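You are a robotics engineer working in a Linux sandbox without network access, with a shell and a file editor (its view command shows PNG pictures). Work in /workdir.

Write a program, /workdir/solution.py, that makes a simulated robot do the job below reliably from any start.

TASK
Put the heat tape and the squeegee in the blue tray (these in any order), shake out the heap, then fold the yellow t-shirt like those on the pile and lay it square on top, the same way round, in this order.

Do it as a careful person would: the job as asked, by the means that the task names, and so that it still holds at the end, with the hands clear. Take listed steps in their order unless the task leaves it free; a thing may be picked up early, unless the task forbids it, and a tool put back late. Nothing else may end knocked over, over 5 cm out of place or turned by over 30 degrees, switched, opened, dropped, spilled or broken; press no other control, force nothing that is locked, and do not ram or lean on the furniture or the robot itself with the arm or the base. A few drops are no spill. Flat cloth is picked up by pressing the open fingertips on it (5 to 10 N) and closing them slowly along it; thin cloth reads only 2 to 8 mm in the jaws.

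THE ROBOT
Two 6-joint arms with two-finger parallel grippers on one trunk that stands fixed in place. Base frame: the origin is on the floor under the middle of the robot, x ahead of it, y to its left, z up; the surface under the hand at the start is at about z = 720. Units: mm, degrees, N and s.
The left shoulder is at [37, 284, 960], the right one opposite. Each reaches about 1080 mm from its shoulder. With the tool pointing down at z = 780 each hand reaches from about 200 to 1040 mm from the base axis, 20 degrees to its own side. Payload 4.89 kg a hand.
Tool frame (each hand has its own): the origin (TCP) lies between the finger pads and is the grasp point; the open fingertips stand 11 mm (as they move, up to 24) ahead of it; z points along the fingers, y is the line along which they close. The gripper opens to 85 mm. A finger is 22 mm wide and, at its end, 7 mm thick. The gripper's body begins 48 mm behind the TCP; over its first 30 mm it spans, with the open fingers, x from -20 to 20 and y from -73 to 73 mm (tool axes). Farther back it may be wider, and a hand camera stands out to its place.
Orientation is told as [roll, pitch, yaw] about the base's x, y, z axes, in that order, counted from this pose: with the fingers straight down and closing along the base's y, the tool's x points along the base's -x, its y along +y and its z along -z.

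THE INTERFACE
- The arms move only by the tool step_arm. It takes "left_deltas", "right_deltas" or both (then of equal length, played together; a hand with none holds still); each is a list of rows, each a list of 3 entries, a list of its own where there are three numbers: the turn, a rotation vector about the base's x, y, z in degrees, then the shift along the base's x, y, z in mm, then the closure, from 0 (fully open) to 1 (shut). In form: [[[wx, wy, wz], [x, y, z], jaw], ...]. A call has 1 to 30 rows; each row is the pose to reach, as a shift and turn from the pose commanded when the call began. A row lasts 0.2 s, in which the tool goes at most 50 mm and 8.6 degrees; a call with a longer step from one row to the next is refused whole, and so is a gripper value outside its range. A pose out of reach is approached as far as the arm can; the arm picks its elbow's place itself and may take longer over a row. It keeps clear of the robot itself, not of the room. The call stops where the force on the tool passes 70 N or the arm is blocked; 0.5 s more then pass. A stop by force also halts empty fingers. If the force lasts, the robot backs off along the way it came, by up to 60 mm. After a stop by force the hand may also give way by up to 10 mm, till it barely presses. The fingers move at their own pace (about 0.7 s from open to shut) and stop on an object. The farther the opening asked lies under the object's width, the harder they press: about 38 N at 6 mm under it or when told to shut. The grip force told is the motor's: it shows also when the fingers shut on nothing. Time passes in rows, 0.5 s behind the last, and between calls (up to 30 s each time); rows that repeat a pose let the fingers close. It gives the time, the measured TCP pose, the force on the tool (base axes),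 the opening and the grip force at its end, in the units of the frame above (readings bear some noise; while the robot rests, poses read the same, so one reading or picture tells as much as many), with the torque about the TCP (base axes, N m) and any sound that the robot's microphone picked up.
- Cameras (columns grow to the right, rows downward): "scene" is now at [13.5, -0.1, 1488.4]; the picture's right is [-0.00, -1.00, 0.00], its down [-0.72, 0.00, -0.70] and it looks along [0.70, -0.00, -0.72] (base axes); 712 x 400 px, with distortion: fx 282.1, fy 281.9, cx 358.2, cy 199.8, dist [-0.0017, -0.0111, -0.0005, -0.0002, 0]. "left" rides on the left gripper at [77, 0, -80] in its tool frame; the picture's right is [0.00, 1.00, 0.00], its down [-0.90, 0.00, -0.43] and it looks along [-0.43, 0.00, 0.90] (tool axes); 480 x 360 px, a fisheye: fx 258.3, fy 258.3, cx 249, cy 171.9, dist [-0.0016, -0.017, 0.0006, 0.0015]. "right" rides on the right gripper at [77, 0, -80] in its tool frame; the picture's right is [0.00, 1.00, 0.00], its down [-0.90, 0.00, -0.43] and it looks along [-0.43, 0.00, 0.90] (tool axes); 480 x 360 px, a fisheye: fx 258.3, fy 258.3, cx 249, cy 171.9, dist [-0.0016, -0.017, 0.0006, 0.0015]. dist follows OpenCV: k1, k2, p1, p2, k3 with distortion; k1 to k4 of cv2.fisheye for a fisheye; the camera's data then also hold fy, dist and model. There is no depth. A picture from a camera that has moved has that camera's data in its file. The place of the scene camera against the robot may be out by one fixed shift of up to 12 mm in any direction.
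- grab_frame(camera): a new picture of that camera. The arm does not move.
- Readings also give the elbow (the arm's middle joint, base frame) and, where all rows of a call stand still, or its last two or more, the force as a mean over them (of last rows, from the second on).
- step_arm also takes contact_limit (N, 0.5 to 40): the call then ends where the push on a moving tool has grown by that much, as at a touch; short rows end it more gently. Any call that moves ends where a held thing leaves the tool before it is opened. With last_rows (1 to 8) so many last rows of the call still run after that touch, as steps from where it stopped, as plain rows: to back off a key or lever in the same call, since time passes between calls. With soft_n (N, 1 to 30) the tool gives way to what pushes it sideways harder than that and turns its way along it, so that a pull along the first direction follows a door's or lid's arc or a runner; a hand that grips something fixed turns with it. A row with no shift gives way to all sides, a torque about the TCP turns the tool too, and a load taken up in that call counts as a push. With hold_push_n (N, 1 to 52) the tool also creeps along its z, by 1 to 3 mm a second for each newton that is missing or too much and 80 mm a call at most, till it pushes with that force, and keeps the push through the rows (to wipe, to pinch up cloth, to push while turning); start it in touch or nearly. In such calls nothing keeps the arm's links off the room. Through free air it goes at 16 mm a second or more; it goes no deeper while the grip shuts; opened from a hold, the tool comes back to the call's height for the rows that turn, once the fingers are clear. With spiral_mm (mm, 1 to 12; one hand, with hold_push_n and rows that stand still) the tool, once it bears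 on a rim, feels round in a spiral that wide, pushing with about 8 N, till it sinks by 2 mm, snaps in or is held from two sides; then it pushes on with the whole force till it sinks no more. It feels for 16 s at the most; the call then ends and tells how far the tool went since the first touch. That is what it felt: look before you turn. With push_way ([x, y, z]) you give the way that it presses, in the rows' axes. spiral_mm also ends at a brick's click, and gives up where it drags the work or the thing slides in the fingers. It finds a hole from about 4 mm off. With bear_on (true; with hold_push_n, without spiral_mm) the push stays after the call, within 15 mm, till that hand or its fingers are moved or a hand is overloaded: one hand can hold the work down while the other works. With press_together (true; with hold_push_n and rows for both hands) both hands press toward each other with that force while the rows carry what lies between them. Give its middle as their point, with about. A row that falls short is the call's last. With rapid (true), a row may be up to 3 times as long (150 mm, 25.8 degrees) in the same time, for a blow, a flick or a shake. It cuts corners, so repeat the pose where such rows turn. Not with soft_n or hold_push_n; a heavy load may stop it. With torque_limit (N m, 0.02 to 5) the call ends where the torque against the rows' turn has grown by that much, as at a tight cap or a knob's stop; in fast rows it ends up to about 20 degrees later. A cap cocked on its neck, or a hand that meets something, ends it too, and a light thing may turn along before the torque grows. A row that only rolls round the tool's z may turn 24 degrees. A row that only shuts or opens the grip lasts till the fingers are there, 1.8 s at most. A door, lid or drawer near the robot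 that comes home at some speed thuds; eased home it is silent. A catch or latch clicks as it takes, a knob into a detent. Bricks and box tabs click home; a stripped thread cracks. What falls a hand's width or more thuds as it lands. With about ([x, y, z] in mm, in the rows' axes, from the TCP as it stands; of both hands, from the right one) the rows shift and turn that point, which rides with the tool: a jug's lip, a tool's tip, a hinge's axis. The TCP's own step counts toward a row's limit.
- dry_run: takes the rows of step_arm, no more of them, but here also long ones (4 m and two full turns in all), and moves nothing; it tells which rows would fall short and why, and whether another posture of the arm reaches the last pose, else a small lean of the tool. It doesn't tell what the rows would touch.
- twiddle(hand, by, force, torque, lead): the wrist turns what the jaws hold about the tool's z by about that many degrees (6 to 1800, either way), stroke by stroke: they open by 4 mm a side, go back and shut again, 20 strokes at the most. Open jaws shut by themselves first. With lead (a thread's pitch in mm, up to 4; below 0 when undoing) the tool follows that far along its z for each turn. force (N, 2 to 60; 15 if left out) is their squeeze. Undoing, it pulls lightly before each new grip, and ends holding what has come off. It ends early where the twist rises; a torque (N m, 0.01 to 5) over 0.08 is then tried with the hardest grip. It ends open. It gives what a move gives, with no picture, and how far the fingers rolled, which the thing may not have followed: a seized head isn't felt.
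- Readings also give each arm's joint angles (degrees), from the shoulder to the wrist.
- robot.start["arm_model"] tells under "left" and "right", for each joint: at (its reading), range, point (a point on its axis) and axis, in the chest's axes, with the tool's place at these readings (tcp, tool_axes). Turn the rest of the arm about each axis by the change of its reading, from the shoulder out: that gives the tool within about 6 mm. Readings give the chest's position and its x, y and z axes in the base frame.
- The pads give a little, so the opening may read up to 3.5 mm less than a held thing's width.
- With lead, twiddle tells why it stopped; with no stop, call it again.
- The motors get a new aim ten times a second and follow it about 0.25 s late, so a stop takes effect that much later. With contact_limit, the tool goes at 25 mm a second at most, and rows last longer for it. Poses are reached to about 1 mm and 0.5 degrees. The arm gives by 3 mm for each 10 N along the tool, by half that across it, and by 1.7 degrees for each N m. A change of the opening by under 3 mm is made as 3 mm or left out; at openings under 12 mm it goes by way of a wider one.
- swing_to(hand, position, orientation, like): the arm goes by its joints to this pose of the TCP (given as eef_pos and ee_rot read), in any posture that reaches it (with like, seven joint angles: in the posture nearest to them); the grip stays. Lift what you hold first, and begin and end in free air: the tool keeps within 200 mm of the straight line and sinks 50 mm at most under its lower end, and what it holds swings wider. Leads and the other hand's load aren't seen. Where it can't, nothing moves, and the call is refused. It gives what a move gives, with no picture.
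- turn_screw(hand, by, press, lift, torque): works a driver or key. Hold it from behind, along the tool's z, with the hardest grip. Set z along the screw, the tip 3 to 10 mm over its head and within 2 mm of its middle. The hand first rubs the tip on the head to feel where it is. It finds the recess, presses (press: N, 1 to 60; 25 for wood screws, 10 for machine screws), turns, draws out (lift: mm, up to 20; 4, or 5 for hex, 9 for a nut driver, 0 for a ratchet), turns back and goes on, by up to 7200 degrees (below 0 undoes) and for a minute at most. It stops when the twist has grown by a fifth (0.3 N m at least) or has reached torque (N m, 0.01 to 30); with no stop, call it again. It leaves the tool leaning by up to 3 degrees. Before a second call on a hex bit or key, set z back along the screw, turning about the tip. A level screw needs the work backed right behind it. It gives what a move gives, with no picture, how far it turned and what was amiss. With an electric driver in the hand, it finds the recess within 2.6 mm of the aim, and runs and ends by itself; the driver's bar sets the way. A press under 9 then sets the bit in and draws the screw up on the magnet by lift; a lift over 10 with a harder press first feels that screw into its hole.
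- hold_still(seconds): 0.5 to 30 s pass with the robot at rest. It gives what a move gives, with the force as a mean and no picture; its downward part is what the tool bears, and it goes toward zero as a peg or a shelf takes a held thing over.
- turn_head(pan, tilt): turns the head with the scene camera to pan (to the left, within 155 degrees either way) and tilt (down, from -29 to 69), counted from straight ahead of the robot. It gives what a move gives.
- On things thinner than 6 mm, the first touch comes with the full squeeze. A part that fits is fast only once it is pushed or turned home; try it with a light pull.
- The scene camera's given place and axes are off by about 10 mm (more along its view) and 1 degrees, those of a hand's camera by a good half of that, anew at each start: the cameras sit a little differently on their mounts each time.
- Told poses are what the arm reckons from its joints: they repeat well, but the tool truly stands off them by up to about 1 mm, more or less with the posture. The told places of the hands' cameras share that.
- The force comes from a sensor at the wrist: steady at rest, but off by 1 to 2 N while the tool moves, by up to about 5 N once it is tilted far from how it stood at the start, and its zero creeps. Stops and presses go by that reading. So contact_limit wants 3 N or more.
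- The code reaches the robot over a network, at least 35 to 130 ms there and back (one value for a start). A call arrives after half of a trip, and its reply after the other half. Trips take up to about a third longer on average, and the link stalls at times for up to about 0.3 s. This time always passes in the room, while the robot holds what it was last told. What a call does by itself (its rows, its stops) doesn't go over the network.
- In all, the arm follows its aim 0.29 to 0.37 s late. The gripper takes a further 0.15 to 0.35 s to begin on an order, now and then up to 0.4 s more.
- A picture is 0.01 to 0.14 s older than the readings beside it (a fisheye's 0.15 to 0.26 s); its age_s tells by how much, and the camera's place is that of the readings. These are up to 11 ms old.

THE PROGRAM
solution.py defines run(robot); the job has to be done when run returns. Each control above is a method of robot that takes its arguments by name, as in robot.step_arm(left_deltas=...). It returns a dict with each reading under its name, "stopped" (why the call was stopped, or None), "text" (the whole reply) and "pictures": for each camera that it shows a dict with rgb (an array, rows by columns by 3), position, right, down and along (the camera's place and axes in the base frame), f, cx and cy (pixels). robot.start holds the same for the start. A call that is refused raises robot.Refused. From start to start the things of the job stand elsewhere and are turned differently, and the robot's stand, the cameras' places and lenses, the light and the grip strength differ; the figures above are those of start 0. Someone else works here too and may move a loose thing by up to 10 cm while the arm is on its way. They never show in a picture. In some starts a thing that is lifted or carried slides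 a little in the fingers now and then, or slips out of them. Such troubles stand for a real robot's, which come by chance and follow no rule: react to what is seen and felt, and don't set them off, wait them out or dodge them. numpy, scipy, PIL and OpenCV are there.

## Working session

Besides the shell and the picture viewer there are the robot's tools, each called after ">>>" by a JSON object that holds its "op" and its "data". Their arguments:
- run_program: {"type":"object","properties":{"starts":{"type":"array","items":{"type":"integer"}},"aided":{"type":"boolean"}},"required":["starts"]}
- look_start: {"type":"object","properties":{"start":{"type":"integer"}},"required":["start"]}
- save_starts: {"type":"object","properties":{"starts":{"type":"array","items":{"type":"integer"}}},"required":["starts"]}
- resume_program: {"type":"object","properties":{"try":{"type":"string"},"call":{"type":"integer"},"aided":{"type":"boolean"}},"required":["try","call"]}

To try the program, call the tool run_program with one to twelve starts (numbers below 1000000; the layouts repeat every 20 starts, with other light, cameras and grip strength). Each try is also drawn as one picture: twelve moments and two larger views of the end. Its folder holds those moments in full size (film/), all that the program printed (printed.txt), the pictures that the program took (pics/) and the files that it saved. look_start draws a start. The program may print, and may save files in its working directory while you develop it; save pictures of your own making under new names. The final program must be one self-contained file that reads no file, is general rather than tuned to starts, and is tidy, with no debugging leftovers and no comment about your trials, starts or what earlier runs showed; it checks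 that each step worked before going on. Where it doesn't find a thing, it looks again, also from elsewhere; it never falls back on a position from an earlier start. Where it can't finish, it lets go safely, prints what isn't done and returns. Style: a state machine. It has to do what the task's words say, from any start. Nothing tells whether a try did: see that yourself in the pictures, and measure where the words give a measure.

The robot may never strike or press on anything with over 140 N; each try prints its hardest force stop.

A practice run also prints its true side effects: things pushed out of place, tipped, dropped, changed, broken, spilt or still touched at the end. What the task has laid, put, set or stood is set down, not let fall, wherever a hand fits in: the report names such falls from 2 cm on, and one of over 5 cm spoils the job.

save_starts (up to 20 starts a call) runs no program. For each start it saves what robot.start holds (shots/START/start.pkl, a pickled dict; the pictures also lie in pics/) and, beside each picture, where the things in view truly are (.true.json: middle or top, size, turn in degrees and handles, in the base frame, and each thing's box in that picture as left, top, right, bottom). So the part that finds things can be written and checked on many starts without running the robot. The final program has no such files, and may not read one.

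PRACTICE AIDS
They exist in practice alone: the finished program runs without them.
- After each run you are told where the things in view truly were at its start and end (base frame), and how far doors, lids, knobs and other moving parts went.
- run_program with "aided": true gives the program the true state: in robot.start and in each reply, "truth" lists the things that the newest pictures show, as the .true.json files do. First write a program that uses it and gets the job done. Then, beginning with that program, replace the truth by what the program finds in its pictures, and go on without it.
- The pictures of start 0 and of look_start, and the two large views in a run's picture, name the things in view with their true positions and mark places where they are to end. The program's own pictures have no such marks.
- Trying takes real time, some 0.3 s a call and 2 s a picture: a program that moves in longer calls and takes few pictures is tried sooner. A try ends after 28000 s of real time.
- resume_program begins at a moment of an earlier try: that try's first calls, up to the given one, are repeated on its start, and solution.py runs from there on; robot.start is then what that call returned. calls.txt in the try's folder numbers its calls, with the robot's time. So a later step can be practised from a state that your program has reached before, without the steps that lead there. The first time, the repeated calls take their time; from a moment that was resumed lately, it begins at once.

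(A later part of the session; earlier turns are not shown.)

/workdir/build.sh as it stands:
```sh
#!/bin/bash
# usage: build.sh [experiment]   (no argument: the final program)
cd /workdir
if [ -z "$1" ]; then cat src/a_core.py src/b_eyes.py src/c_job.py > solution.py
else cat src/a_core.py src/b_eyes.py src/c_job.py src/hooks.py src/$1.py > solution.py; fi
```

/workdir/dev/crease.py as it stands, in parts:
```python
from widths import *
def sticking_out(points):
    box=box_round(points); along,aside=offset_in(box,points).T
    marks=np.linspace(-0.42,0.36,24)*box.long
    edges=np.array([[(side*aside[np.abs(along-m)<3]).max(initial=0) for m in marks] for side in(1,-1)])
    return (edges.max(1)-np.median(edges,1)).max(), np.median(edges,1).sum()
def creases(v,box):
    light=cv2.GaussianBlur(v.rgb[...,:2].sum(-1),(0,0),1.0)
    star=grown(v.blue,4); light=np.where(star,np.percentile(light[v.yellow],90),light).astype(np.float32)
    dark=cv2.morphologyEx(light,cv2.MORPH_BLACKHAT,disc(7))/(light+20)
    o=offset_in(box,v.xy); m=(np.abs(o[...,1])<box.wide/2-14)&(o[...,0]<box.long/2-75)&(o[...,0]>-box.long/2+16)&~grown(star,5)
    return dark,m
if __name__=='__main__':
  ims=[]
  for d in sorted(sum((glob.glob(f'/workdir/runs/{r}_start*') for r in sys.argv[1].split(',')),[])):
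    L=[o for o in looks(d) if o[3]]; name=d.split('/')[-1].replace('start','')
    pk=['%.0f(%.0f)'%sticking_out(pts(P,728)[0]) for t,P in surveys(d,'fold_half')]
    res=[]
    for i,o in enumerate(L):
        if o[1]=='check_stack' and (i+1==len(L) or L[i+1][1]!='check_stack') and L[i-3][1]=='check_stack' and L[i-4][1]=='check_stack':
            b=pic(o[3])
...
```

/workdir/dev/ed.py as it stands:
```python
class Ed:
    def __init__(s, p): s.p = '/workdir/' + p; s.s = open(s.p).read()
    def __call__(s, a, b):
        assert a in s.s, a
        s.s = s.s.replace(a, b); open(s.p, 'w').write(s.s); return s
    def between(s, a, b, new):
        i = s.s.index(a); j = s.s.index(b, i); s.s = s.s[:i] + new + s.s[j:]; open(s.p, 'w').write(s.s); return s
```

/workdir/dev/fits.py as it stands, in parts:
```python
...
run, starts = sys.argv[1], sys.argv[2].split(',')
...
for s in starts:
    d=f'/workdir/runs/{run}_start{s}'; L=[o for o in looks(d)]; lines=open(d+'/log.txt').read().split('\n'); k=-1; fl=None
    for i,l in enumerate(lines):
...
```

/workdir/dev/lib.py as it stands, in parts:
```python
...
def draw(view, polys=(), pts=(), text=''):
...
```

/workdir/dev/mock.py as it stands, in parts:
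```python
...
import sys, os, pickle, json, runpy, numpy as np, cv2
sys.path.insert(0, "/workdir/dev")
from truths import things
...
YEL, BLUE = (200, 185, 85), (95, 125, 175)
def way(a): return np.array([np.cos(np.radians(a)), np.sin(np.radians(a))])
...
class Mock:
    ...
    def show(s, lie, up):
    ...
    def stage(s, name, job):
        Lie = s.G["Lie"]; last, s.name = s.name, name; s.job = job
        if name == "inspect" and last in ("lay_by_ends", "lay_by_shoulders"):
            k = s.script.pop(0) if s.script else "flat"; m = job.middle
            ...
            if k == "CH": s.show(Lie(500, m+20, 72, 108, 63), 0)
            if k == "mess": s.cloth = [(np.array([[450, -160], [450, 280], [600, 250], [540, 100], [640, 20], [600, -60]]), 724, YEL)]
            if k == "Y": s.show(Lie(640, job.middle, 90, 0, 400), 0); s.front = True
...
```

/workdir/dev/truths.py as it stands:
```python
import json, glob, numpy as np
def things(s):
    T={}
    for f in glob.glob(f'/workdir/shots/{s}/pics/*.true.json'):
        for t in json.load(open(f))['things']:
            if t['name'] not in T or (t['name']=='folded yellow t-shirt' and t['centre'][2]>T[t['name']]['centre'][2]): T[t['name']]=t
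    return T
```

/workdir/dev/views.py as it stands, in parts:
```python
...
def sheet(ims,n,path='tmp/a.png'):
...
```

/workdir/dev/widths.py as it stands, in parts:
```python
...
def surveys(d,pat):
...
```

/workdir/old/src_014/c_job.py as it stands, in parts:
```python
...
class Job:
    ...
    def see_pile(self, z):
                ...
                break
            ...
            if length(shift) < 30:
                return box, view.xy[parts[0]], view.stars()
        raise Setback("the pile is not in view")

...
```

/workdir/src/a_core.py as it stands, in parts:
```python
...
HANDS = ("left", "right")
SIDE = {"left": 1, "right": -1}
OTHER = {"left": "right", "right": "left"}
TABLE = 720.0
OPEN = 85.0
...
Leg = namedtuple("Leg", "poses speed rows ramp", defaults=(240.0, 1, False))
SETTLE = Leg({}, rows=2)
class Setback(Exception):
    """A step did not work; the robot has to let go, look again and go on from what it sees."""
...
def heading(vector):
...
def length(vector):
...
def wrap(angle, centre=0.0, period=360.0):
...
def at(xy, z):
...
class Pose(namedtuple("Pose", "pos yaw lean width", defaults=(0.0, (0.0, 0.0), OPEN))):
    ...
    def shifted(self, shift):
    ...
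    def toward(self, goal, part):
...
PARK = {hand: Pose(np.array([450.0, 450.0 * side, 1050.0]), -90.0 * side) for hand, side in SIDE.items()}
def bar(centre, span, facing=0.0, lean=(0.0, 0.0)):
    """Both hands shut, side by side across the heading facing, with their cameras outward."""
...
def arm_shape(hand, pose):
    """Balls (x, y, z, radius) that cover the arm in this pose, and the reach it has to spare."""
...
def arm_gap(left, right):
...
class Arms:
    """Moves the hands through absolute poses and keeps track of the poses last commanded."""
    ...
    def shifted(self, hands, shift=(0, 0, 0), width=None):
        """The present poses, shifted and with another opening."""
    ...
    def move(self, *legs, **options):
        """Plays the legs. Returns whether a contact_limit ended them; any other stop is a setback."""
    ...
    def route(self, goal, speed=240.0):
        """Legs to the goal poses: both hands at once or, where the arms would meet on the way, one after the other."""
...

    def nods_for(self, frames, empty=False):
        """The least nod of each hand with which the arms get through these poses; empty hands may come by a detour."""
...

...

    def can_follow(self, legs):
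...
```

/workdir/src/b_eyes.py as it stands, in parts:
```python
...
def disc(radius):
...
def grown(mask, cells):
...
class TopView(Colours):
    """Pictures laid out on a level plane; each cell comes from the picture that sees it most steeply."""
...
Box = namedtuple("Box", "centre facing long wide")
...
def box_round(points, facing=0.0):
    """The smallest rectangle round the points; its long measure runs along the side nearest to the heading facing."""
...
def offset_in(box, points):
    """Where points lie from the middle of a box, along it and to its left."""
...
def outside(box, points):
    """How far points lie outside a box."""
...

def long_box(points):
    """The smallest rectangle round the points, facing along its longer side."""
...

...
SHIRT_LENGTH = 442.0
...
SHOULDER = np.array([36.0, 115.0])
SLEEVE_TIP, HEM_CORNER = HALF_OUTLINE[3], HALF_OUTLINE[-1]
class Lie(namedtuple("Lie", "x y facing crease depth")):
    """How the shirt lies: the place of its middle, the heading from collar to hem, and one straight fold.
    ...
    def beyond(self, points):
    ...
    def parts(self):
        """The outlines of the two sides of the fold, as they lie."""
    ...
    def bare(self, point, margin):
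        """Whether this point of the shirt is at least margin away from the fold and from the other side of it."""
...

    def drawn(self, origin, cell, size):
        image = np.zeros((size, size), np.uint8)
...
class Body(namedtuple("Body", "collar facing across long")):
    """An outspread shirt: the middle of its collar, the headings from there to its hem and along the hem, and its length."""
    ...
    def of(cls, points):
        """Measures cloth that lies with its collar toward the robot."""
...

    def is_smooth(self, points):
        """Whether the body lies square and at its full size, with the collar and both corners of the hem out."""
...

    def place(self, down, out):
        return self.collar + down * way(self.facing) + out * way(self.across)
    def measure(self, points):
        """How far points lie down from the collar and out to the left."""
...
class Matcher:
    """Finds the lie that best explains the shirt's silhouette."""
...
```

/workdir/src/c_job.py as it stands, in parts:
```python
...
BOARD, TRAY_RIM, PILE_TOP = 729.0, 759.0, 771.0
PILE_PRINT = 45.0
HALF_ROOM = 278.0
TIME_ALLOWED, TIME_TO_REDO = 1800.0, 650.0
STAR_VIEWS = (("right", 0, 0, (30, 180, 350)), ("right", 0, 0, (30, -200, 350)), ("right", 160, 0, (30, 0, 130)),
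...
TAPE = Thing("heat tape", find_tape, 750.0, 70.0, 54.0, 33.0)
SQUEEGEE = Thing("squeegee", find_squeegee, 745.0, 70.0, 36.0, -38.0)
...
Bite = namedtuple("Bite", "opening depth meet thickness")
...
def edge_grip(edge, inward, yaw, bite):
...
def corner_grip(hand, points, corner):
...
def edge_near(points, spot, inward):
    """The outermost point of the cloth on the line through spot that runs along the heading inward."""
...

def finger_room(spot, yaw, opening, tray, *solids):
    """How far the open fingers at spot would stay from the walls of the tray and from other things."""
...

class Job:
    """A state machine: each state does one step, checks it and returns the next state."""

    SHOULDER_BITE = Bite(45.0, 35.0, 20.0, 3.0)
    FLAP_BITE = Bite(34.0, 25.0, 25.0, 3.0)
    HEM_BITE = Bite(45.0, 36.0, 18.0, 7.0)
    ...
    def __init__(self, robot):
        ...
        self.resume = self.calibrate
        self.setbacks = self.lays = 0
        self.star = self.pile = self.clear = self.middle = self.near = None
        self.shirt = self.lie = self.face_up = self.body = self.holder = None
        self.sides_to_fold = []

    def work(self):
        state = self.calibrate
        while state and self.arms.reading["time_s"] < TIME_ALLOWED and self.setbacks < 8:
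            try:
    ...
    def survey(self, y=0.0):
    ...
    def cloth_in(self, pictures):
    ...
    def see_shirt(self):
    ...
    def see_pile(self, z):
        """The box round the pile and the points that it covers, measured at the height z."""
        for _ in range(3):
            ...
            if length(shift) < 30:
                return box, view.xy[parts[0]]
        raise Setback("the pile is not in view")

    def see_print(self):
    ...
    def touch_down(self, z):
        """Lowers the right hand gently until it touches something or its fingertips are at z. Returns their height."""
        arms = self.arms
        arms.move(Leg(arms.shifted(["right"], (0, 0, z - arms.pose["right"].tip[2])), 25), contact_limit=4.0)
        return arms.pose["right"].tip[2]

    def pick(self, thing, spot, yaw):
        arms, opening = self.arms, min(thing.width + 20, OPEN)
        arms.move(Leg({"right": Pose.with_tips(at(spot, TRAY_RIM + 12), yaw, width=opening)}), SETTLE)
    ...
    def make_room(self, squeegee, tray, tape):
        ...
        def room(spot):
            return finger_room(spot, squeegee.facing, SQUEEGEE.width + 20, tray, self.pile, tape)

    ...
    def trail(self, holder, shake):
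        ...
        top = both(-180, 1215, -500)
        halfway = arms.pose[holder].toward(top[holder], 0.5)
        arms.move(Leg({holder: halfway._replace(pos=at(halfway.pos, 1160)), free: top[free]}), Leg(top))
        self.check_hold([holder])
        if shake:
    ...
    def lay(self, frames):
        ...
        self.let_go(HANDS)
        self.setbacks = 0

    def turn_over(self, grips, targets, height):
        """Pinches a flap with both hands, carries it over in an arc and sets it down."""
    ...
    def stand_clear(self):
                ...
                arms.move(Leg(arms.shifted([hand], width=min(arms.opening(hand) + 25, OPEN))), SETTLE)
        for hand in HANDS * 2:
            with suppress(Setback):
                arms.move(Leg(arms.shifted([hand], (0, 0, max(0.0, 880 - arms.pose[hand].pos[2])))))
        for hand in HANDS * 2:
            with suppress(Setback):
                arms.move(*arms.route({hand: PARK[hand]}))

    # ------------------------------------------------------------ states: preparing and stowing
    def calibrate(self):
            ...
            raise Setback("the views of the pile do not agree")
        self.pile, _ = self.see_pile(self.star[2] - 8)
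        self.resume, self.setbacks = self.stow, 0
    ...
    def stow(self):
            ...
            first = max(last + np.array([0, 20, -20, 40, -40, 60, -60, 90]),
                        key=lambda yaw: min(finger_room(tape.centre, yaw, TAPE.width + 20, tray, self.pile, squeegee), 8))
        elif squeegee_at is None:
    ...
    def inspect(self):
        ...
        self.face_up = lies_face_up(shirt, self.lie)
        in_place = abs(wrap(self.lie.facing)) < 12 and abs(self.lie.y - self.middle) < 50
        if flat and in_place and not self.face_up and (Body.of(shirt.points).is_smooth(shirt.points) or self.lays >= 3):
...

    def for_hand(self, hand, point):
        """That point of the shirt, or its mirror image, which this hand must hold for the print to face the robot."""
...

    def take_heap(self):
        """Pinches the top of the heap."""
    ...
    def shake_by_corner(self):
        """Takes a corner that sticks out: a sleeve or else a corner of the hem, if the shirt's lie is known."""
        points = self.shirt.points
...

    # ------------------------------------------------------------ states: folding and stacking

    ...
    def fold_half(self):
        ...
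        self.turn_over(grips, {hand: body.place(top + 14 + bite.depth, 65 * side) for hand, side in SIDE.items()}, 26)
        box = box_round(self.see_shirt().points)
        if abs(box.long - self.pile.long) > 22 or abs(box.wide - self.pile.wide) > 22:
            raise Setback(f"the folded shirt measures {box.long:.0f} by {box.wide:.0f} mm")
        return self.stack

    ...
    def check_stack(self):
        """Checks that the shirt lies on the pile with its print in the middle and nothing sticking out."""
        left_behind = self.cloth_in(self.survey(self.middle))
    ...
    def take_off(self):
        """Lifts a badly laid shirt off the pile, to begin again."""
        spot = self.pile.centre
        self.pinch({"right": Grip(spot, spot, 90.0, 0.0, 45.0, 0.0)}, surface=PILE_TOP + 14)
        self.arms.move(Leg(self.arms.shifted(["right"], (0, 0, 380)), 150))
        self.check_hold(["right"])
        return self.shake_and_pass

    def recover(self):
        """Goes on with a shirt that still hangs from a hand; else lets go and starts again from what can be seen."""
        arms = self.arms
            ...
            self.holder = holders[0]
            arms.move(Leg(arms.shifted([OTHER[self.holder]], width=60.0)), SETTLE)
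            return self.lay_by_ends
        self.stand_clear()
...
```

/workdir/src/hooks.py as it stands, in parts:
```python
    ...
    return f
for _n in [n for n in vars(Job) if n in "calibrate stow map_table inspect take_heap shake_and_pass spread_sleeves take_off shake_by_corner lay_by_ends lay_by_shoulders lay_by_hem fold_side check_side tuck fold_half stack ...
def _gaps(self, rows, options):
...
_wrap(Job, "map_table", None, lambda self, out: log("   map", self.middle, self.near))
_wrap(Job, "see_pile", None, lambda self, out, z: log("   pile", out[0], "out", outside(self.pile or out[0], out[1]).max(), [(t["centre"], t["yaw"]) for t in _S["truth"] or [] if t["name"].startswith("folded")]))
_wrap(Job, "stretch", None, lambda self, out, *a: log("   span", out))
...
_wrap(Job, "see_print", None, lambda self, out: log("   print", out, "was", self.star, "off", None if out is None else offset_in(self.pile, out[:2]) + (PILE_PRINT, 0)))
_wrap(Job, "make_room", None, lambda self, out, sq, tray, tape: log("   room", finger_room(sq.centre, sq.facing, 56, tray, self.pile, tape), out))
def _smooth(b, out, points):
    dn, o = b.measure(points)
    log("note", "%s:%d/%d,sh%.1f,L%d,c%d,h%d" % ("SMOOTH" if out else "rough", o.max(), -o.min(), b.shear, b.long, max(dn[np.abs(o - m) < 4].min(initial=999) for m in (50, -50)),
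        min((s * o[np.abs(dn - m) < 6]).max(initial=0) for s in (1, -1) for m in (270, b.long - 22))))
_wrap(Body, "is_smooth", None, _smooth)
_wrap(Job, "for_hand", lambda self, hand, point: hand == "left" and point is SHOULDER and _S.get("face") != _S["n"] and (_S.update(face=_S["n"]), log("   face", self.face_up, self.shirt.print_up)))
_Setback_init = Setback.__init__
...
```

```bash
cd /workdir
cat > tmp/e1.py <<'E'
import sys; sys.path.insert(0,'/workdir/dev'); sys.path.insert(0,'/workdir')
from ed import Ed
a=Ed('src/a_core.py')
a('''    def nods_for(self, frames, empty=False):''','''    def separate(self):
        """Steps the upper hand away while the arms stand in each other's way."""
        hand = max(HANDS, key=lambda hand: self.pose[hand].pos[2])
        other = arm_shape(OTHER[hand], self.pose[OTHER[hand]])[0]

        def gap(pose):
            return arm_gap(arm_shape(hand, pose)[0], other)

        for _ in range(3):
            if gap(self.pose[hand]) > 30:
                break
            steps = sorted(map(self.pose[hand].shifted, product((-50, 0, 50), (-50, 0, 50), (0, 50))), key=gap, reverse=True)
            for pose in steps[:6]:
                if self.can_follow([Leg({hand: pose})]):
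                    self.move(Leg({hand: pose}))
                    break

    def nods_for(self, frames, empty=False):''')

b=Ed('src/b_eyes.py')
b('''def long_box(points):''','''def sticking_out(points):
    """How far anything juts out from the two sides of a folded shirt."""
    box = box_round(points)
    along, aside = offset_in(box, points).T
    marks = np.linspace(-0.42, 0.36, 24) * box.long
    edges = np.array([[(side * aside[np.abs(along - mark) < 3]).max(initial=0) for mark in marks] for side in (1, -1)])
    return (edges.max(1) - np.median(edges, 1)).max()


def creased_area(view, box):
    """The area of the dark furrows on a folded shirt, leaving out its edges, collar and print."""
    light, printed = cv2.GaussianBlur(view.rgb[..., :2].sum(-1), (0, 0), 1.0), grown(view.blue, 4 / view.cell)
    light[printed] = np.percentile(light[view.yellow], 90)
    dark = cv2.morphologyEx(light, cv2.MORPH_BLACKHAT, disc(7 / view.cell)) / (light + 20)
    field = Box(box.centre - 30 * way(box.facing), box.facing, box.long - 90, box.wide - 28)
    return ((dark > 0.1) & (outside(field, view.xy) < 0) & ~grown(printed, 5 / view.cell)).sum() * view.cell ** 2


def long_box(points):''')
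b('''    def drawn(self, origin, cell, size):''','''    def can_be_pinched(self, point):
        """Whether nothing but the cloth close by it lies over or under this point of the shirt."""
        return abs(self.beyond(point)) < 65 or self.bare(point, 20)

    def drawn(self, origin, cell, size):''')
b.between('''    def is_smooth(self, points):''','''    def place(self, down, out):''','''    def reach(self, points, mark):
        """How far the cloth reaches to the left and to the right, so far down from the collar."""
        down, out = self.measure(points)
        return [(side * out[np.abs(down - mark) < 6]).max(initial=0) for side in (1, -1)]

    def flaw(self, points):
        """Under 1 if the shirt lies square and at its full size, with its collar, sleeves and hem corners out."""
        down, out = self.measure(points)
        collar = max(down[np.abs(out - mark) < 4].min(initial=self.long) for mark in (50, -50))
        sleeves = min((side * out[down < 240]).max() for side in (1, -1))
        sides = min(self.reach(points, 270) + self.reach(points, self.long - 22))
        return max((434 - self.long) / 10, abs(self.shear) / 3, collar / 12, (157 - sides) / 8, (230 - sleeves) / 30)

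''')

c=Ed('src/c_job.py')
c('TIME_ALLOWED, TIME_TO_REDO = 1800.0, 650.0','CLEARANCE = 16.0\nTIME_ALLOWED, TIME_TO_REDO, TIME_TO_FOLD = 2000.0, 600.0, 250.0')
c.between('''def finger_room(''','''class Job:''','''def corner_near(points, spot):
    """The point of the cloth's edge that stands out most round spot."""
    return points[length(points - (spot + 0.3 * (spot - points.mean(0)))).argmin()]


def finger_room(thing, spot, yaw, tray, *solids):
    """How far the fingers, open round a thing at spot, would stay from the walls of the tray and from other things."""
    fingers = np.array([spot + side * ((thing.width + CLEARANCE) / 2 + 10) * way(yaw + 90) + along * way(yaw)
                        for side in (1, -1) for along in range(-10, 11, 5)])
    return min(np.abs(outside(tray, fingers)).min(), *(outside(box, fingers).min() for box in solids)) - 13


def lay_frames(end, span, drop, facing, surface, surplus, lean):
    """The poses by which two hands lay down cloth that hangs drop below them, drawing it against the heading facing."""
    path = ((drop + surplus, drop + 25), (drop + surplus - 20, drop - 15), (drop + surplus / 3 - 40, drop - 40), (60, 45), (0, 18))
    return [bar(at(end + to_go * way(facing), surface + height), span, facing, lean * way(facing)) for to_go, height in path]


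''')
c('''    SHOULDER_BITE = Bite(45.0, 35.0, 20.0, 3.0)
''','''    CORNER_BITE = Bite(36.0, 26.0, 14.0, 3.0)
''')
c('''        self.setbacks = self.lays = 0
''','''        self.setbacks = 0
''')
c('''        self.sides_to_fold = []

    def work(self):
        state = self.calibrate
        while state and self.arms.reading["time_s"] < TIME_ALLOWED and self.setbacks < 8:''','''        self.lays, self.sides_to_fold = [], []

    @property
    def time_left(self):
        return TIME_ALLOWED - self.arms.reading["time_s"]

    def work(self):
        state = self.calibrate
        while state and self.time_left > 0 and self.setbacks < 8:''')
c('''        """The box round the pile and the points that it covers, measured at the height z."""''','''        """The box round the pile, the points that it covers and the view of it, at the height z."""''')
c('return box, view.xy[parts[0]]\n','return box, view.xy[parts[0]], view\n')
c('self.pile, _ = self.see_pile(self.star[2] - 8)','self.pile = self.see_pile(self.star[2] - 8)[0]')
c('min(thing.width + 20, OPEN)','min(thing.width + CLEARANCE, OPEN)')
c('finger_room(spot, squeegee.facing, SQUEEGEE.width + 20, tray, self.pile, tape)','finger_room(SQUEEGEE, spot, squeegee.facing, tray, self.pile, tape)')
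c('finger_room(tape.centre, yaw, TAPE.width + 20, tray, self.pile, squeegee)','finger_room(TAPE, tape.centre, yaw, tray, self.pile, squeegee)')
c('''        halfway = arms.pose[holder].toward(top[holder], 0.5)
        arms.move(Leg({holder: halfway._replace(pos=at(halfway.pos, 1160)), free: top[free]}), Leg(top))
''','''        stops = (arms.pose[holder].toward(top[holder], part) for part in (0.5, 0.75))
        stops = (pose._replace(pos=at(pose.pos, 1160)) for pose in stops)
        stop = next((pose for pose in stops if arm_shape(holder, pose)[1] > 15), top[holder])
        arms.move(Leg({holder: stop, free: top[free]}), Leg(top))
''')
c('''    def turn_over(self''','''    def spread(self, drop):
        """Stretches the shirt between the hands, shakes it and lays it down toward the robot; drop is how far it hangs."""
        chord = length(self.arms.pose["left"].tip - self.arms.pose["right"].tip)
        span = self.stretch(at((520, self.middle), 1170), max(chord - 20, 200), 535)
        self.shake(HANDS)
        end = np.array([self.near + 90, self.middle + max(span / 2 - 225, 0)])
        self.lay(lay_frames(end, span, drop, 0, TABLE, 90, np.interp(drop, (300, 380), (15, 35))))

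    def turn_over(self''')
c('''        arms = self.arms
        lifted = [hand''','''        arms = self.arms
        with suppress(Setback):
            arms.separate()
        lifted = [hand''')
c('''        for hand in HANDS * 2:
            with suppress(Setback):
                arms.move(Leg(arms.shifted([hand], (0, 0, max(0.0, 880 - arms.pose[hand].pos[2])))))
        for hand in HANDS * 2:
            with suppress(Setback):
                arms.move(*arms.route({hand: PARK[hand]}))
''','''        for _ in range(2):
            for hand in HANDS:
                with suppress(Setback):
                    arms.move(Leg(arms.shifted([hand], (0, 0, max(0.0, 880 - arms.pose[hand].pos[2])))))
            for hand in sorted(HANDS, key=lambda hand: -SIDE[hand] * arms.pose[hand].pos[1]):
                with suppress(Setback):
                    arms.move(*arms.route({hand: PARK[hand]}))
''')
c.between('''        in_place = abs(wrap(self.lie.facing))''','''    def for_hand(self''','''        if not self.face_up and abs(wrap(self.lie.facing)) < 20:
            body = self.body = Body.of(shirt.points)
            tolerance = 1 + 0.15 * self.lays.count("hem") if self.time_left > TIME_TO_FOLD else np.inf
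            if flat and abs(body.facing) < 12 and abs(self.lie.y - self.middle) < 50 and body.flaw(shirt.points) < tolerance:
                self.sides_to_fold, self.lays = [1, -1], []
                return self.fold_side
            if sum(body.reach(shirt.points, body.long - 22)) > 296 and self.lays[-1:] != ["hem"] and self.setbacks < 2:
                return self.lay_by_hem
        holds = self.top_holds()
        if len(holds) == 2 and self.lays[-2:] != ["top", "top"] and self.setbacks < 2:
            if abs(wrap(heading(self.lie.place(holds["left"]) - self.lie.place(holds["right"])) - 90)) < 95:
                return self.lay_by_top
        return self.shake_by_corner

''')
c('''    def take_heap(self):''','''    def top_holds(self):
        """For each hand the end of its sleeve or else its shoulder, if they can be pinched."""
        return {hand: self.for_hand(hand, point) for hand in HANDS for point in (SHOULDER, SLEEVE_TIP)
                if self.lie.can_be_pinched(self.for_hand(hand, point))}

    def take_heap(self):''')
c.between('''        """Takes a corner that sticks out''','''    # ------------------------------------------------------------ states: folding''','''        """Takes a corner that sticks out; if the shirt's lie is known, with the hand that it belongs in."""
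        points = self.shirt.points
        known = [(hand, corner_near(points, self.lie.place(self.for_hand(hand, point))))
                 for hand, point in product(HANDS, (SLEEVE_TIP, HEM_CORNER)) if self.lie and self.lie.bare(self.for_hand(hand, point), 18)]
        if known:
            known.sort(key=lambda option: SIDE[option[0]] * (self.middle - option[1][1]))
            self.holder, corner = known[(self.lays.count("ends") // 3 + self.setbacks) % len(known)]
        else:
            hull = cv2.approxPolyDP(cv2.convexHull(points.astype(np.float32)), 12, True)[:, 0].astype(float)
            ends = hull[list(np.unravel_index(cdist(hull, hull).argmax(), (len(hull),) * 2))]
            corner = hull[np.abs((hull - ends[0]) @ way(heading(ends[1] - ends[0]) + 90)).argmax()]
            self.holder = "left" if corner[1] > self.middle else "right"
        self.arms.move(Leg({OTHER[self.holder]: PARK[OTHER[self.holder]]}, 400), rapid=True)
        self.pinch({self.holder: corner_grip(self.holder, points, corner)})
        return self.lay_by_ends

    def lay_by_ends(self):
        """Takes the end opposite the held one and spreads the shirt between them."""
        self.trail(self.holder, shake=False)
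        self.take_tail(self.holder)
        self.spread(300)
        self.lays.append("ends")
        return self.inspect

    def lay_by_top(self):
        """Spreads the shirt by its sleeves or shoulders, which lays its body flat on its face."""
        points, holds = self.shirt.points, self.top_holds()
        corners = {hand: corner_near(points, self.lie.place(point)) for hand, point in holds.items()}
        chord = corners["left"] - corners["right"]
        lifted = bar(at((sum(corners.values()) / 2 + (600, self.middle)) / 2, TABLE + 200), length(chord) - 40, wrap(heading(chord) - 90) / 2)
        lifted, = self.pinch({hand: corner_grip(hand, points, corner) for hand, corner in corners.items()}, [lifted])
        self.arms.move(Leg(lifted))
        self.spread(SHIRT_LENGTH - 20 - min(point[0] for point in holds.values()))
        self.lays.append("top")
        return self.inspect

    def lay_by_hem(self):
        """Holds the shirt up by its hem, shakes it and lays it away from the robot, which draws its collar and sleeves flat."""
        points, body = self.shirt.points, self.body
        corners = {hand: edge_near(points, body.place(body.long, SIDE[hand] * (reach - 24)), body.facing + 180)
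                   for hand, reach in zip(HANDS, body.reach(points, body.long - 22))}
        span = length(corners["left"] - corners["right"])
        self.pinch({hand: edge_grip(corner, body.facing + 180, body.facing - 90 * SIDE[hand], self.CORNER_BITE)
                    for hand, corner in corners.items()})
        self.arms.move(*(Leg(bar(at((x, self.middle), z), span)) for x, z in ((720, 950), (560, 1200))))
        self.shake(HANDS)
        path = ((35, 440, 0), (55, 400, 0), (105, 350, 0), (405, 50, 12), (465, 18, 12))
        self.lay([bar(at((self.near + x, self.middle), TABLE + z), span, lean=(lean, 0)) for x, z, lean in path])
        self.lays.append("hem")
        return self.inspect

''')
c('''        box = box_round(self.see_shirt().points)
        if abs(box.long - self.pile.long) > 22 or abs(box.wide - self.pile.wide) > 22:
            raise Setback(f"the folded shirt measures {box.long:.0f} by {box.wide:.0f} mm")
''','''        box, jut = box_round(self.see_shirt().points), sticking_out(self.shirt.points)
        if (abs(box.long - self.pile.long) > 22 or abs(box.wide - self.pile.wide) > 22 or jut > 11) and self.time_left > TIME_TO_REDO:
            raise Setback(f"the folded shirt measures {box.long:.0f} by {box.wide:.0f} mm and juts out by {jut:.0f} mm")
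''')
c.between('''        """Checks that the shirt lies on the pile''','''        spot = self.pile.centre
''','''        """Checks that the shirt lies smooth on the pile, with its print in the middle and nothing sticking out."""
        left_behind = self.cloth_in(self.survey(self.middle))
        if left_behind and left_behind.points[:, 1].mean() > self.middle - HALF_ROOM:
            self.resume = self.inspect
            return self.inspect
        star = self.see_print()
        box, points, view = self.see_pile(PILE_TOP + 14)
        place = self.pile._replace(centre=self.pile.centre + (12 - PILE_PRINT) * way(self.pile.facing), long=52, wide=36)
        on_top = star is not None and star[2] > self.star[2] + 6 and outside(place, star[:2]) < 0
        if on_top and outside(self.pile, points).max() < 16 and sticking_out(points) < 11 and creased_area(view, box) < 110:
            self.to_do.clear()
            return None
        self.to_do = ["laying the t-shirt smooth and square on the pile"]
        return self.take_off if self.time_left > TIME_TO_REDO else None

    def take_off(self):
        """Lifts a badly laid shirt off the pile, to begin again."""
''')
c('''        self.check_hold(["right"])
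        return self.shake_and_pass

    def recover''','''        self.check_hold(["right"])
        self.resume = self.inspect
        return self.shake_and_pass

    def recover''')
c('''            arms.move(Leg(arms.shifted([OTHER[self.holder]], width=60.0)), SETTLE)
            return''','''            arms.separate()
            arms.move(Leg(arms.shifted([OTHER[self.holder]], width=60.0)), SETTLE)
            return''')

h=Ed('src/hooks.py')
h('lay_by_shoulders lay_by_hem','lay_by_top lay_by_hem')
h('finger_room(sq.centre, sq.facing, 56, tray','finger_room(SQUEEGEE, sq.centre, sq.facing, tray')
h('("SMOOTH" if out else "rough", o.max()','(("SMOOTH" if out < 1 else "rough") + "%.1f" % out, o.max()')
h('"is_smooth"','"flaw"')
h('''"out", outside(self.pile or out[0], out[1]).max(),''','''"out", outside(self.pile or out[0], out[1]).max(), "jut", sticking_out(out[1]), "crease", creased_area(out[2], out[0]),''')
h('''_wrap(Job, "for_hand", lambda self, hand, point: hand == "left" and point is SHOULDER and _S.get("face") != _S["n"] and (_S.update(face=_S["n"]), log("   face", self.face_up, self.shirt.print_up)))''',
'''_face = lies_face_up
def lies_face_up(shirt, lie): out = _face(shirt, lie); log("   face", out, shirt.print_up); return out
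_wrap(Job, "lay_by_top", lambda self: log("note", "".join("S" if p[0] > 100 else "h" for p in self.top_holds().values())))
_wrap(Job, "stack", lambda self: log("note", "packet:%dx%d,j%d" % (*box_round(self.shirt.points)[2:], sticking_out(self.shirt.points))))''')
m=Ed('dev/mock.py')
m('("lay_by_ends", "lay_by_shoulders")','("lay_by_ends", "lay_by_top", "lay_by_hem")')
m('''            if k == "mess"''','''            if k == "SS": s.show(Lie(job.near+165, m+15, 2, 180, 75), 0)
            if k == "flatup": s.show(Lie(job.near+245, m+5, 2, 0, 400), 1)
            if k == "mess"''')
E
python3 tmp/e1.py && ./build.sh x0 && G='tight|SETB|Error|note|line |==|nods' python3 dev/mock.py 0,CH,SH,SS,flat,SS,flat,SS,flat,flat 2>&1 | head -70
```

```text
== calibrate t=0
== stow t=26
== stow t=56
== stow t=88
== map_table t=104
== inspect t=108
== take_heap t=111
== shake_and_pass t=115
== lay_by_ends t=133
== inspect t=164
== shake_by_corner t=168
== lay_by_ends t=178
== inspect t=209
note SS
== lay_by_top t=213
== inspect t=239
note SS
== lay_by_top t=242
== inspect t=267
note rough1.2:239/239,sh0.1,L443,c0,h147
== shake_by_corner t=270
== lay_by_ends t=279
== inspect t=310
note SS
== lay_by_top t=314
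== inspect t=338
note rough1.2:239/239,sh0.1,L443,c0,h147
note SS
== lay_by_top t=342
== inspect t=367
== shake_by_corner t=370
== lay_by_ends t=379
== inspect t=411
note rough1.2:239/239,sh0.1,L443,c0,h147
note SS
== lay_by_top t=414
== inspect t=439
note rough1.2:239/239,sh0.1,L443,c0,h147
note SS
== lay_by_top t=443
== inspect t=468
note rough1.2:239/239,sh0.1,L443,c0,h147
== shake_by_corner t=471
== lay_by_ends t=479
== inspect t=511
note rough1.2:239/239,sh0.1,L443,c0,h147
note SS
== lay_by_top t=514
== inspect t=539
note rough1.2:239/239,sh0.1,L443,c0,h147
note SS
== lay_by_top t=543
== inspect t=567
note rough1.2:239/239,sh0.1,L443,c0,h147
== shake_by_corner t=571
== lay_by_ends t=579
== inspect t=610
note rough1.2:239/239,sh0.1,L443,c0,h147
note SS
== lay_by_top t=614
== inspect t=639
note rough1.2:239/239,sh0.1,L443,c0,h147
note SS
== lay_by_top t=642
== inspect t=667
note rough1.2:239/239,sh0.1,L443,c0,h147
== shake_by_corner t=671
== lay_by_ends t=680
== inspect t=712
note rough1.2:239/239,sh0.1,L443,c0,h147
```

```bash
cd /workdir; python3 - <<'E'
import sys; sys.path.insert(0,'dev'); sys.path.insert(0,'.')
from ed import Ed
m=Ed('dev/mock.py')
m('s.cloth = [(p, 724, YEL) for p in lie.parts()] +','s.cloth = [((p - (0, lie.y)) * (1, 1.07) + (0, lie.y), 724, YEL) for p in lie.parts()] +')
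E
G='tight|SETB|Error|note|line |== [^i]|nods' python3 dev/mock.py 0,CH,SH,SS,flatup,SH2,SS,flat 2>&1 | head -40
cat > dev/decide.py <<'E'
from widths import *
import multiprocessing as mp
# usage: decide.py RUN:starts -> what the present inspect() would do on every stored inspect view
class Stop(Exception): pass
M=Matcher()
def one(arg):
    d,k=arg; S=list(surveys(d,'inspect')); P=S[k][1]
    mid,near=[list(map(float,l.split()[1:3])) for l in open(d+'/log.txt') if l.startswith('   map')][0]
    job=Job.__new__(Job); job.matcher=M; job.middle,job.near=mid,near; job.setbacks=0; job.lays=[]
    v=TopView(P,724); job.clear=(v.xy[...,1]>mid-HALF_ROOM)&(v.xy[...,1]<mid+330)&(v.xy[...,0]>near)
    class A:
        reading={'time_s':0}
        def move(s,*a,**k): pass
    job.arms=A(); job.survey=lambda y: P; got={}
    def pinch(g,then=(),**k): got.update(g); raise Stop
    job.pinch=pinch; nxt=job.inspect(); name=nxt.__name__
    if name in('take_heap',): return None
    if name!='fold_side':
        try: nxt()
        except Stop: pass
    extra=''
    if job.lie and job.lie.depth>300 and abs(wrap(job.lie.facing))<20: extra='%.1f'%Body.of(job.shirt.points).flaw(job.shirt.points)
    view=TopView(P,724,(630,mid),(250,310),2.4)
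    return name,draw(view,[np.array([g.start+q*g.opening/2*way(g.axis) for q in(1,-1)]) for g in got.values()],[(g.meet,h[0].upper()) for h,g in got.items()],'%s %s %s %s'%(d.split('start')[-1],name.split('_')[-1],extra,'up' if job.lie and job.face_up else ''))
if __name__=='__main__':
    jobs=[]
    for arg in sys.argv[2:]:
        run,starts=arg.split(':')
        for s in starts.split(','):
            d=f'/workdir/runs/{run}_start{s}'; jobs+=[(d,k) for k in range(len(list(surveys(d,'inspect'))))]
    with mp.Pool(8) as p: R=[r for r in p.map(one,jobs) if r]
    ims=[im for n,im in R if re.search(sys.argv[1],n)]
    sheet(ims,8,'/workdir/tmp/a.png'); print(len(ims))
E
cd dev; nproc; time python3 decide.py . 018:200,201,202,203,205,209,210,211
```

```text
== calibrate t=0
== stow t=26
== stow t=56
== stow t=88
== map_table t=104
== take_heap t=111
== shake_and_pass t=115
== lay_by_ends t=133
== shake_by_corner t=168
== lay_by_ends t=178
note SS
== lay_by_top t=213
== lay_by_hem t=242
== shake_by_corner t=265
   nods shake_by_corner {'left': 8, 'right': 0}
== lay_by_ends t=275
note SS
== lay_by_top t=310
== lay_by_hem t=341
note SMOOTH0.0:255/257,sh-0.1,L443,c0,h157
== fold_side t=365
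   nods fold_side {'left': 8, 'right': 16}
== fold_side t=382
   nods fold_side {'left': 16, 'right': 8}
== fold_half t=402
   nods fold_half {'left': 0, 'right': 16}
note packet:222x187,j1
== stack t=420
== check_stack t=439
Done.
start 0 ok 460 s 272 calls
2
60
real	1m20.478s
user	1m47.797s
sys	0m5.841s
```

View /workdir/tmp/a.png

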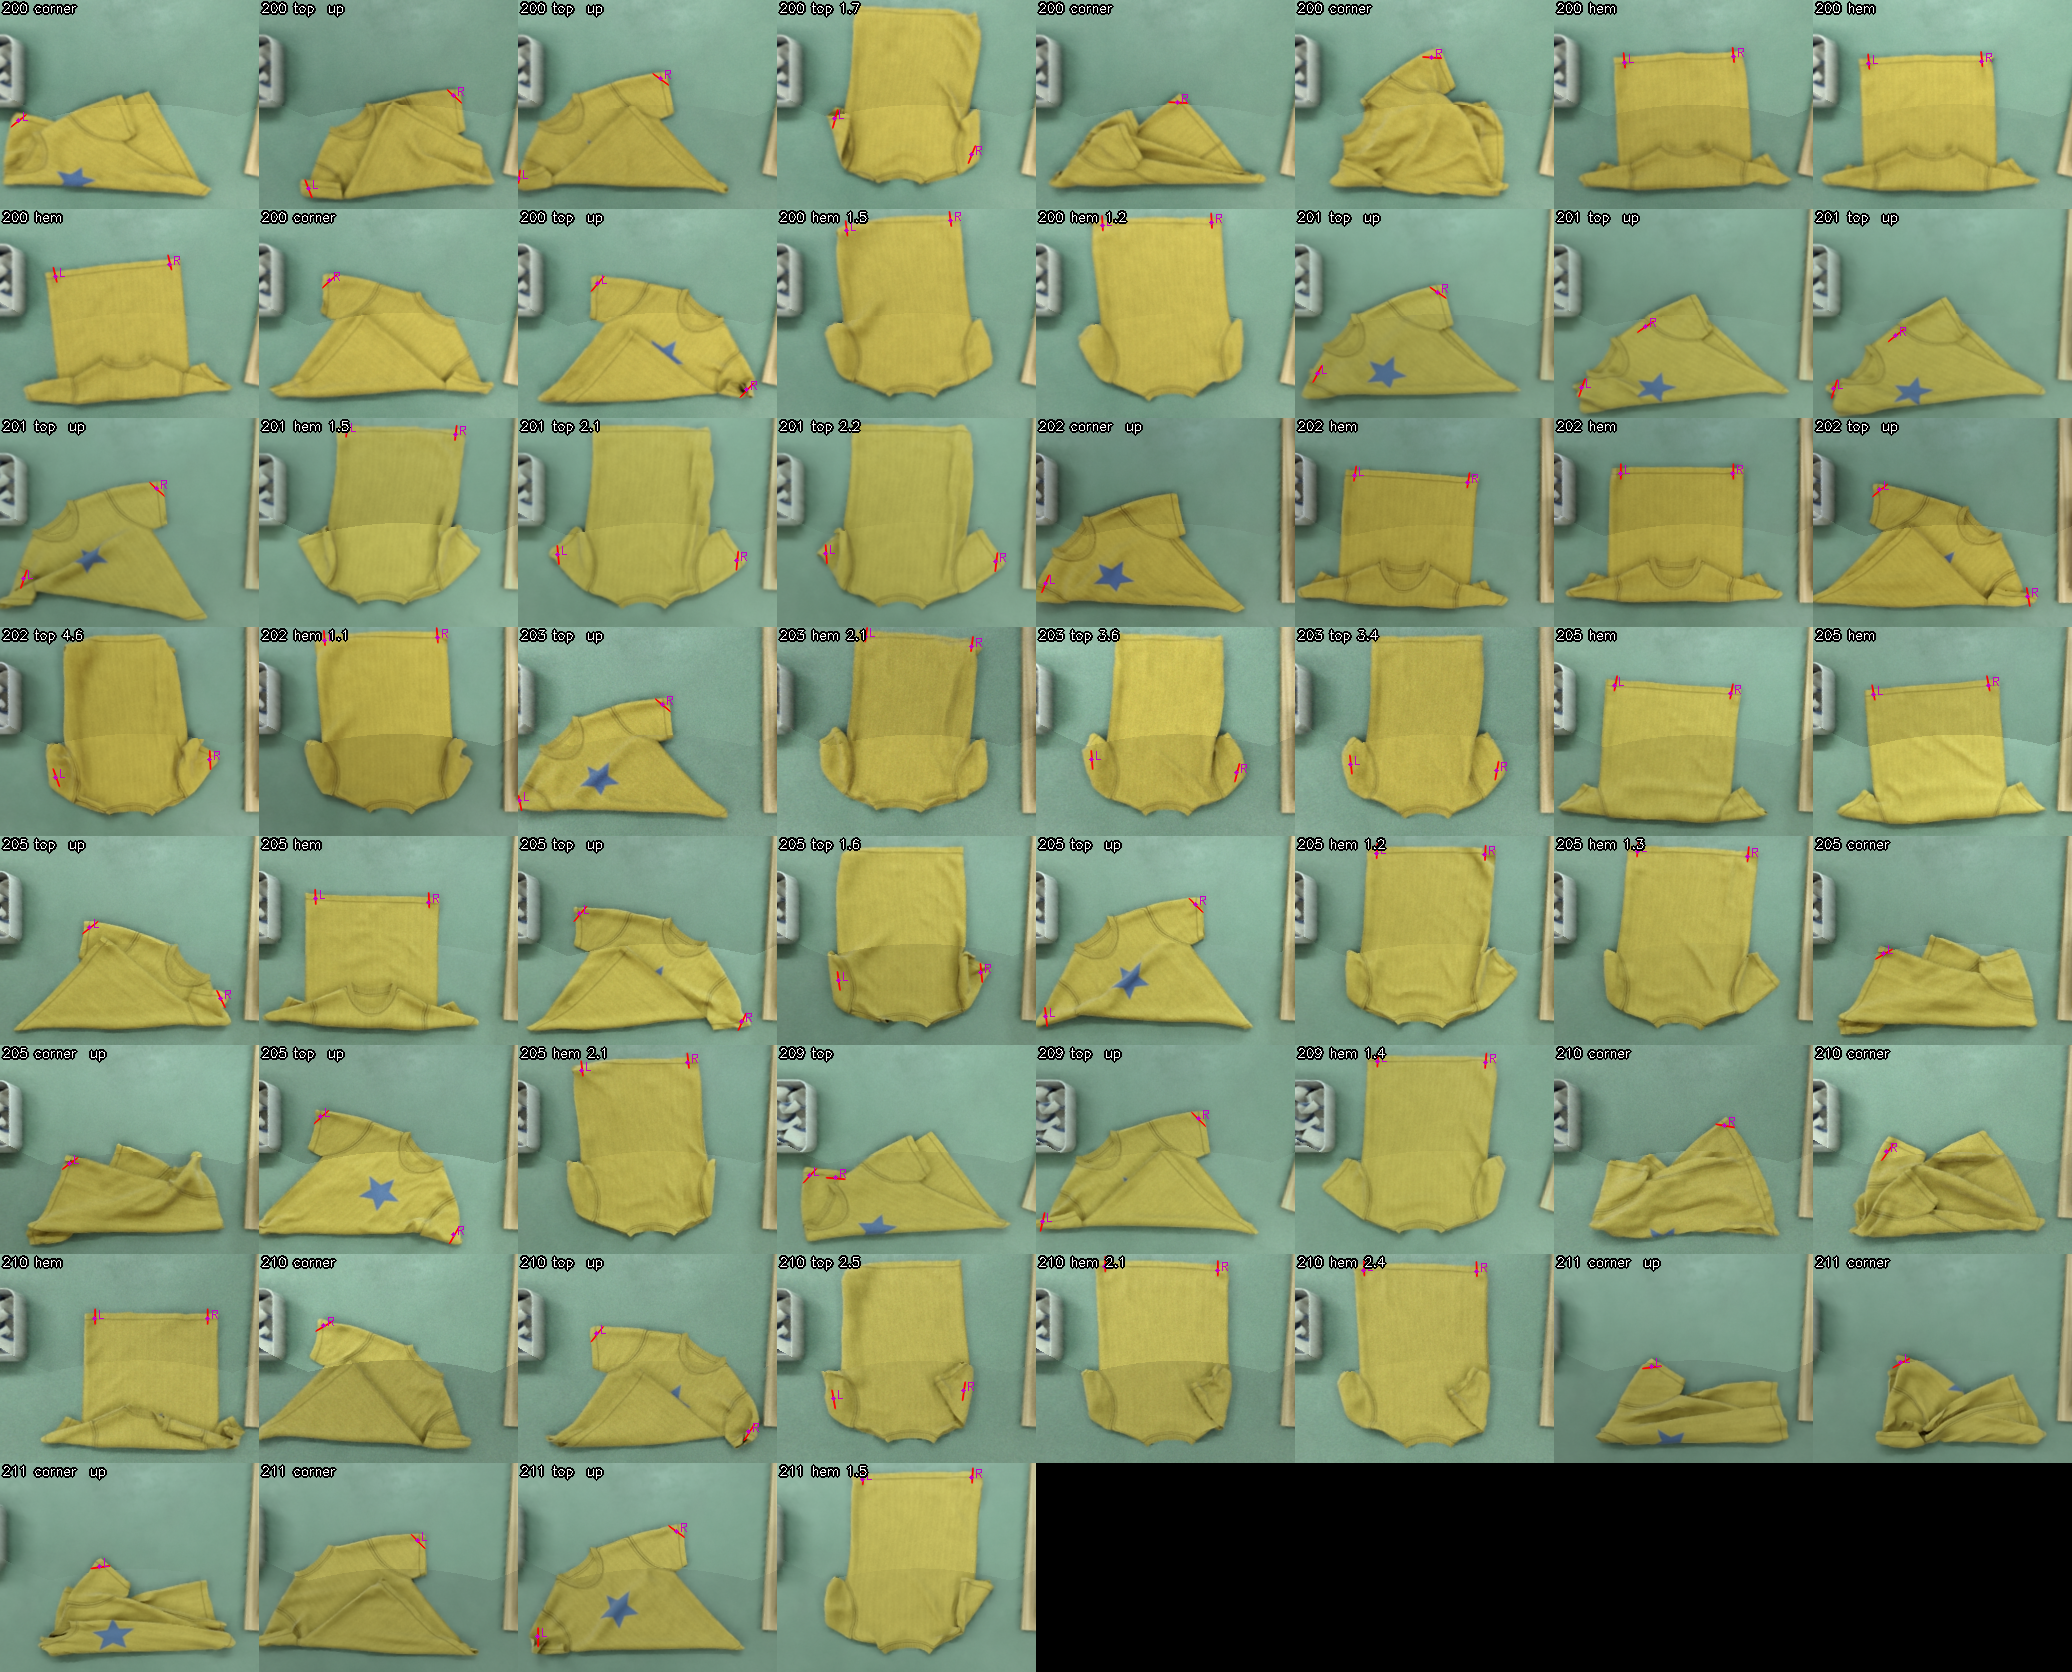

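```bash
cd /workdir; python3 - <<'E'
import sys; sys.path.insert(0,'dev'); sys.path.insert(0,'.')
from ed import Ed
c=Ed('src/c_job.py')
c('''            if abs(wrap(heading(self.lie.place(holds["left"]) - self.lie.place(holds["right"])) - 90)) < 95:
''','''            chord = self.lie.place(holds["left"]) - self.lie.place(holds["right"])
            if length(chord) > 200 and abs(wrap(heading(chord) - 90)) < 95:
''')
E
cd dev; python3 - <<'E'
from lib import *
import re
for s in (202,200,209,201):
  for l in open(f'/workdir/runs/018_start{s}/log.txt'):
    if l.startswith('   fit fold'):
        v=[float(x) for x in re.findall(r'-?\d+\.?\d*',l)]; lie=Lie(*v[1:6])
        print(s,v[:6],[(int(lie.beyond(p*(1,q))),lie.bare(p*(1,q),20),lie.place(p*(1,q)).round().tolist()) for p in (SLEEVE_TIP,SHOULDER) for q in(1,-1)]); break
E
```

```text
202 [0.11, 479.4, 140.4, 225.0, 312.7, 49.8] [(-276, True, [701.0, 23.0]), (76, False, [515.0, 356.0]), (-245, True, [677.0, 175.0]), (-76, False, [514.0, 338.0])]
200 [0.07, 437.1, 164.4, 297.1, 238.9, 11.3] [(-178, True, [617.0, 340.0]), (232, False, [653.0, 89.0]), (-25, False, [465.0, 363.0]), (171, False, [603.0, 234.0])]
209 [0.11, 428.1, 144.8, 305.9, 236.9, 6.4] [(-167, True, [579.0, 345.0]), (235, False, [660.0, 87.0]), (-13, False, [425.0, 345.0]), (179, True, [597.0, 228.0])]
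201 [0.13, 466.5, 126.1, 227.8, 313.7, 38.2] [(-262, True, [694.0, 20.0]), (84, True, [507.0, 347.0]), (-234, True, [662.0, 170.0]), (-68, False, [491.0, 325.0])]
```

```bash
cd /workdir; sed -i 's/return abs(self.beyond(point)) < 65 or/return abs(self.beyond(point)) < 85 or/' src/b_eyes.py
cat > src/x5.py <<'E'
def setup(job, sid, spy):
    globals().update(TIME_ALLOWED=900.0, TIME_TO_REDO=400.0, TIME_TO_FOLD=200.0)
E
./build.sh x5; G='tight|SETB|Error|line |Done' python3 dev/mock.py 3,CH,SH,SS,flat 2>&1 | head
```

```text
Done.
start 3 ok 358 s 227 calls
```

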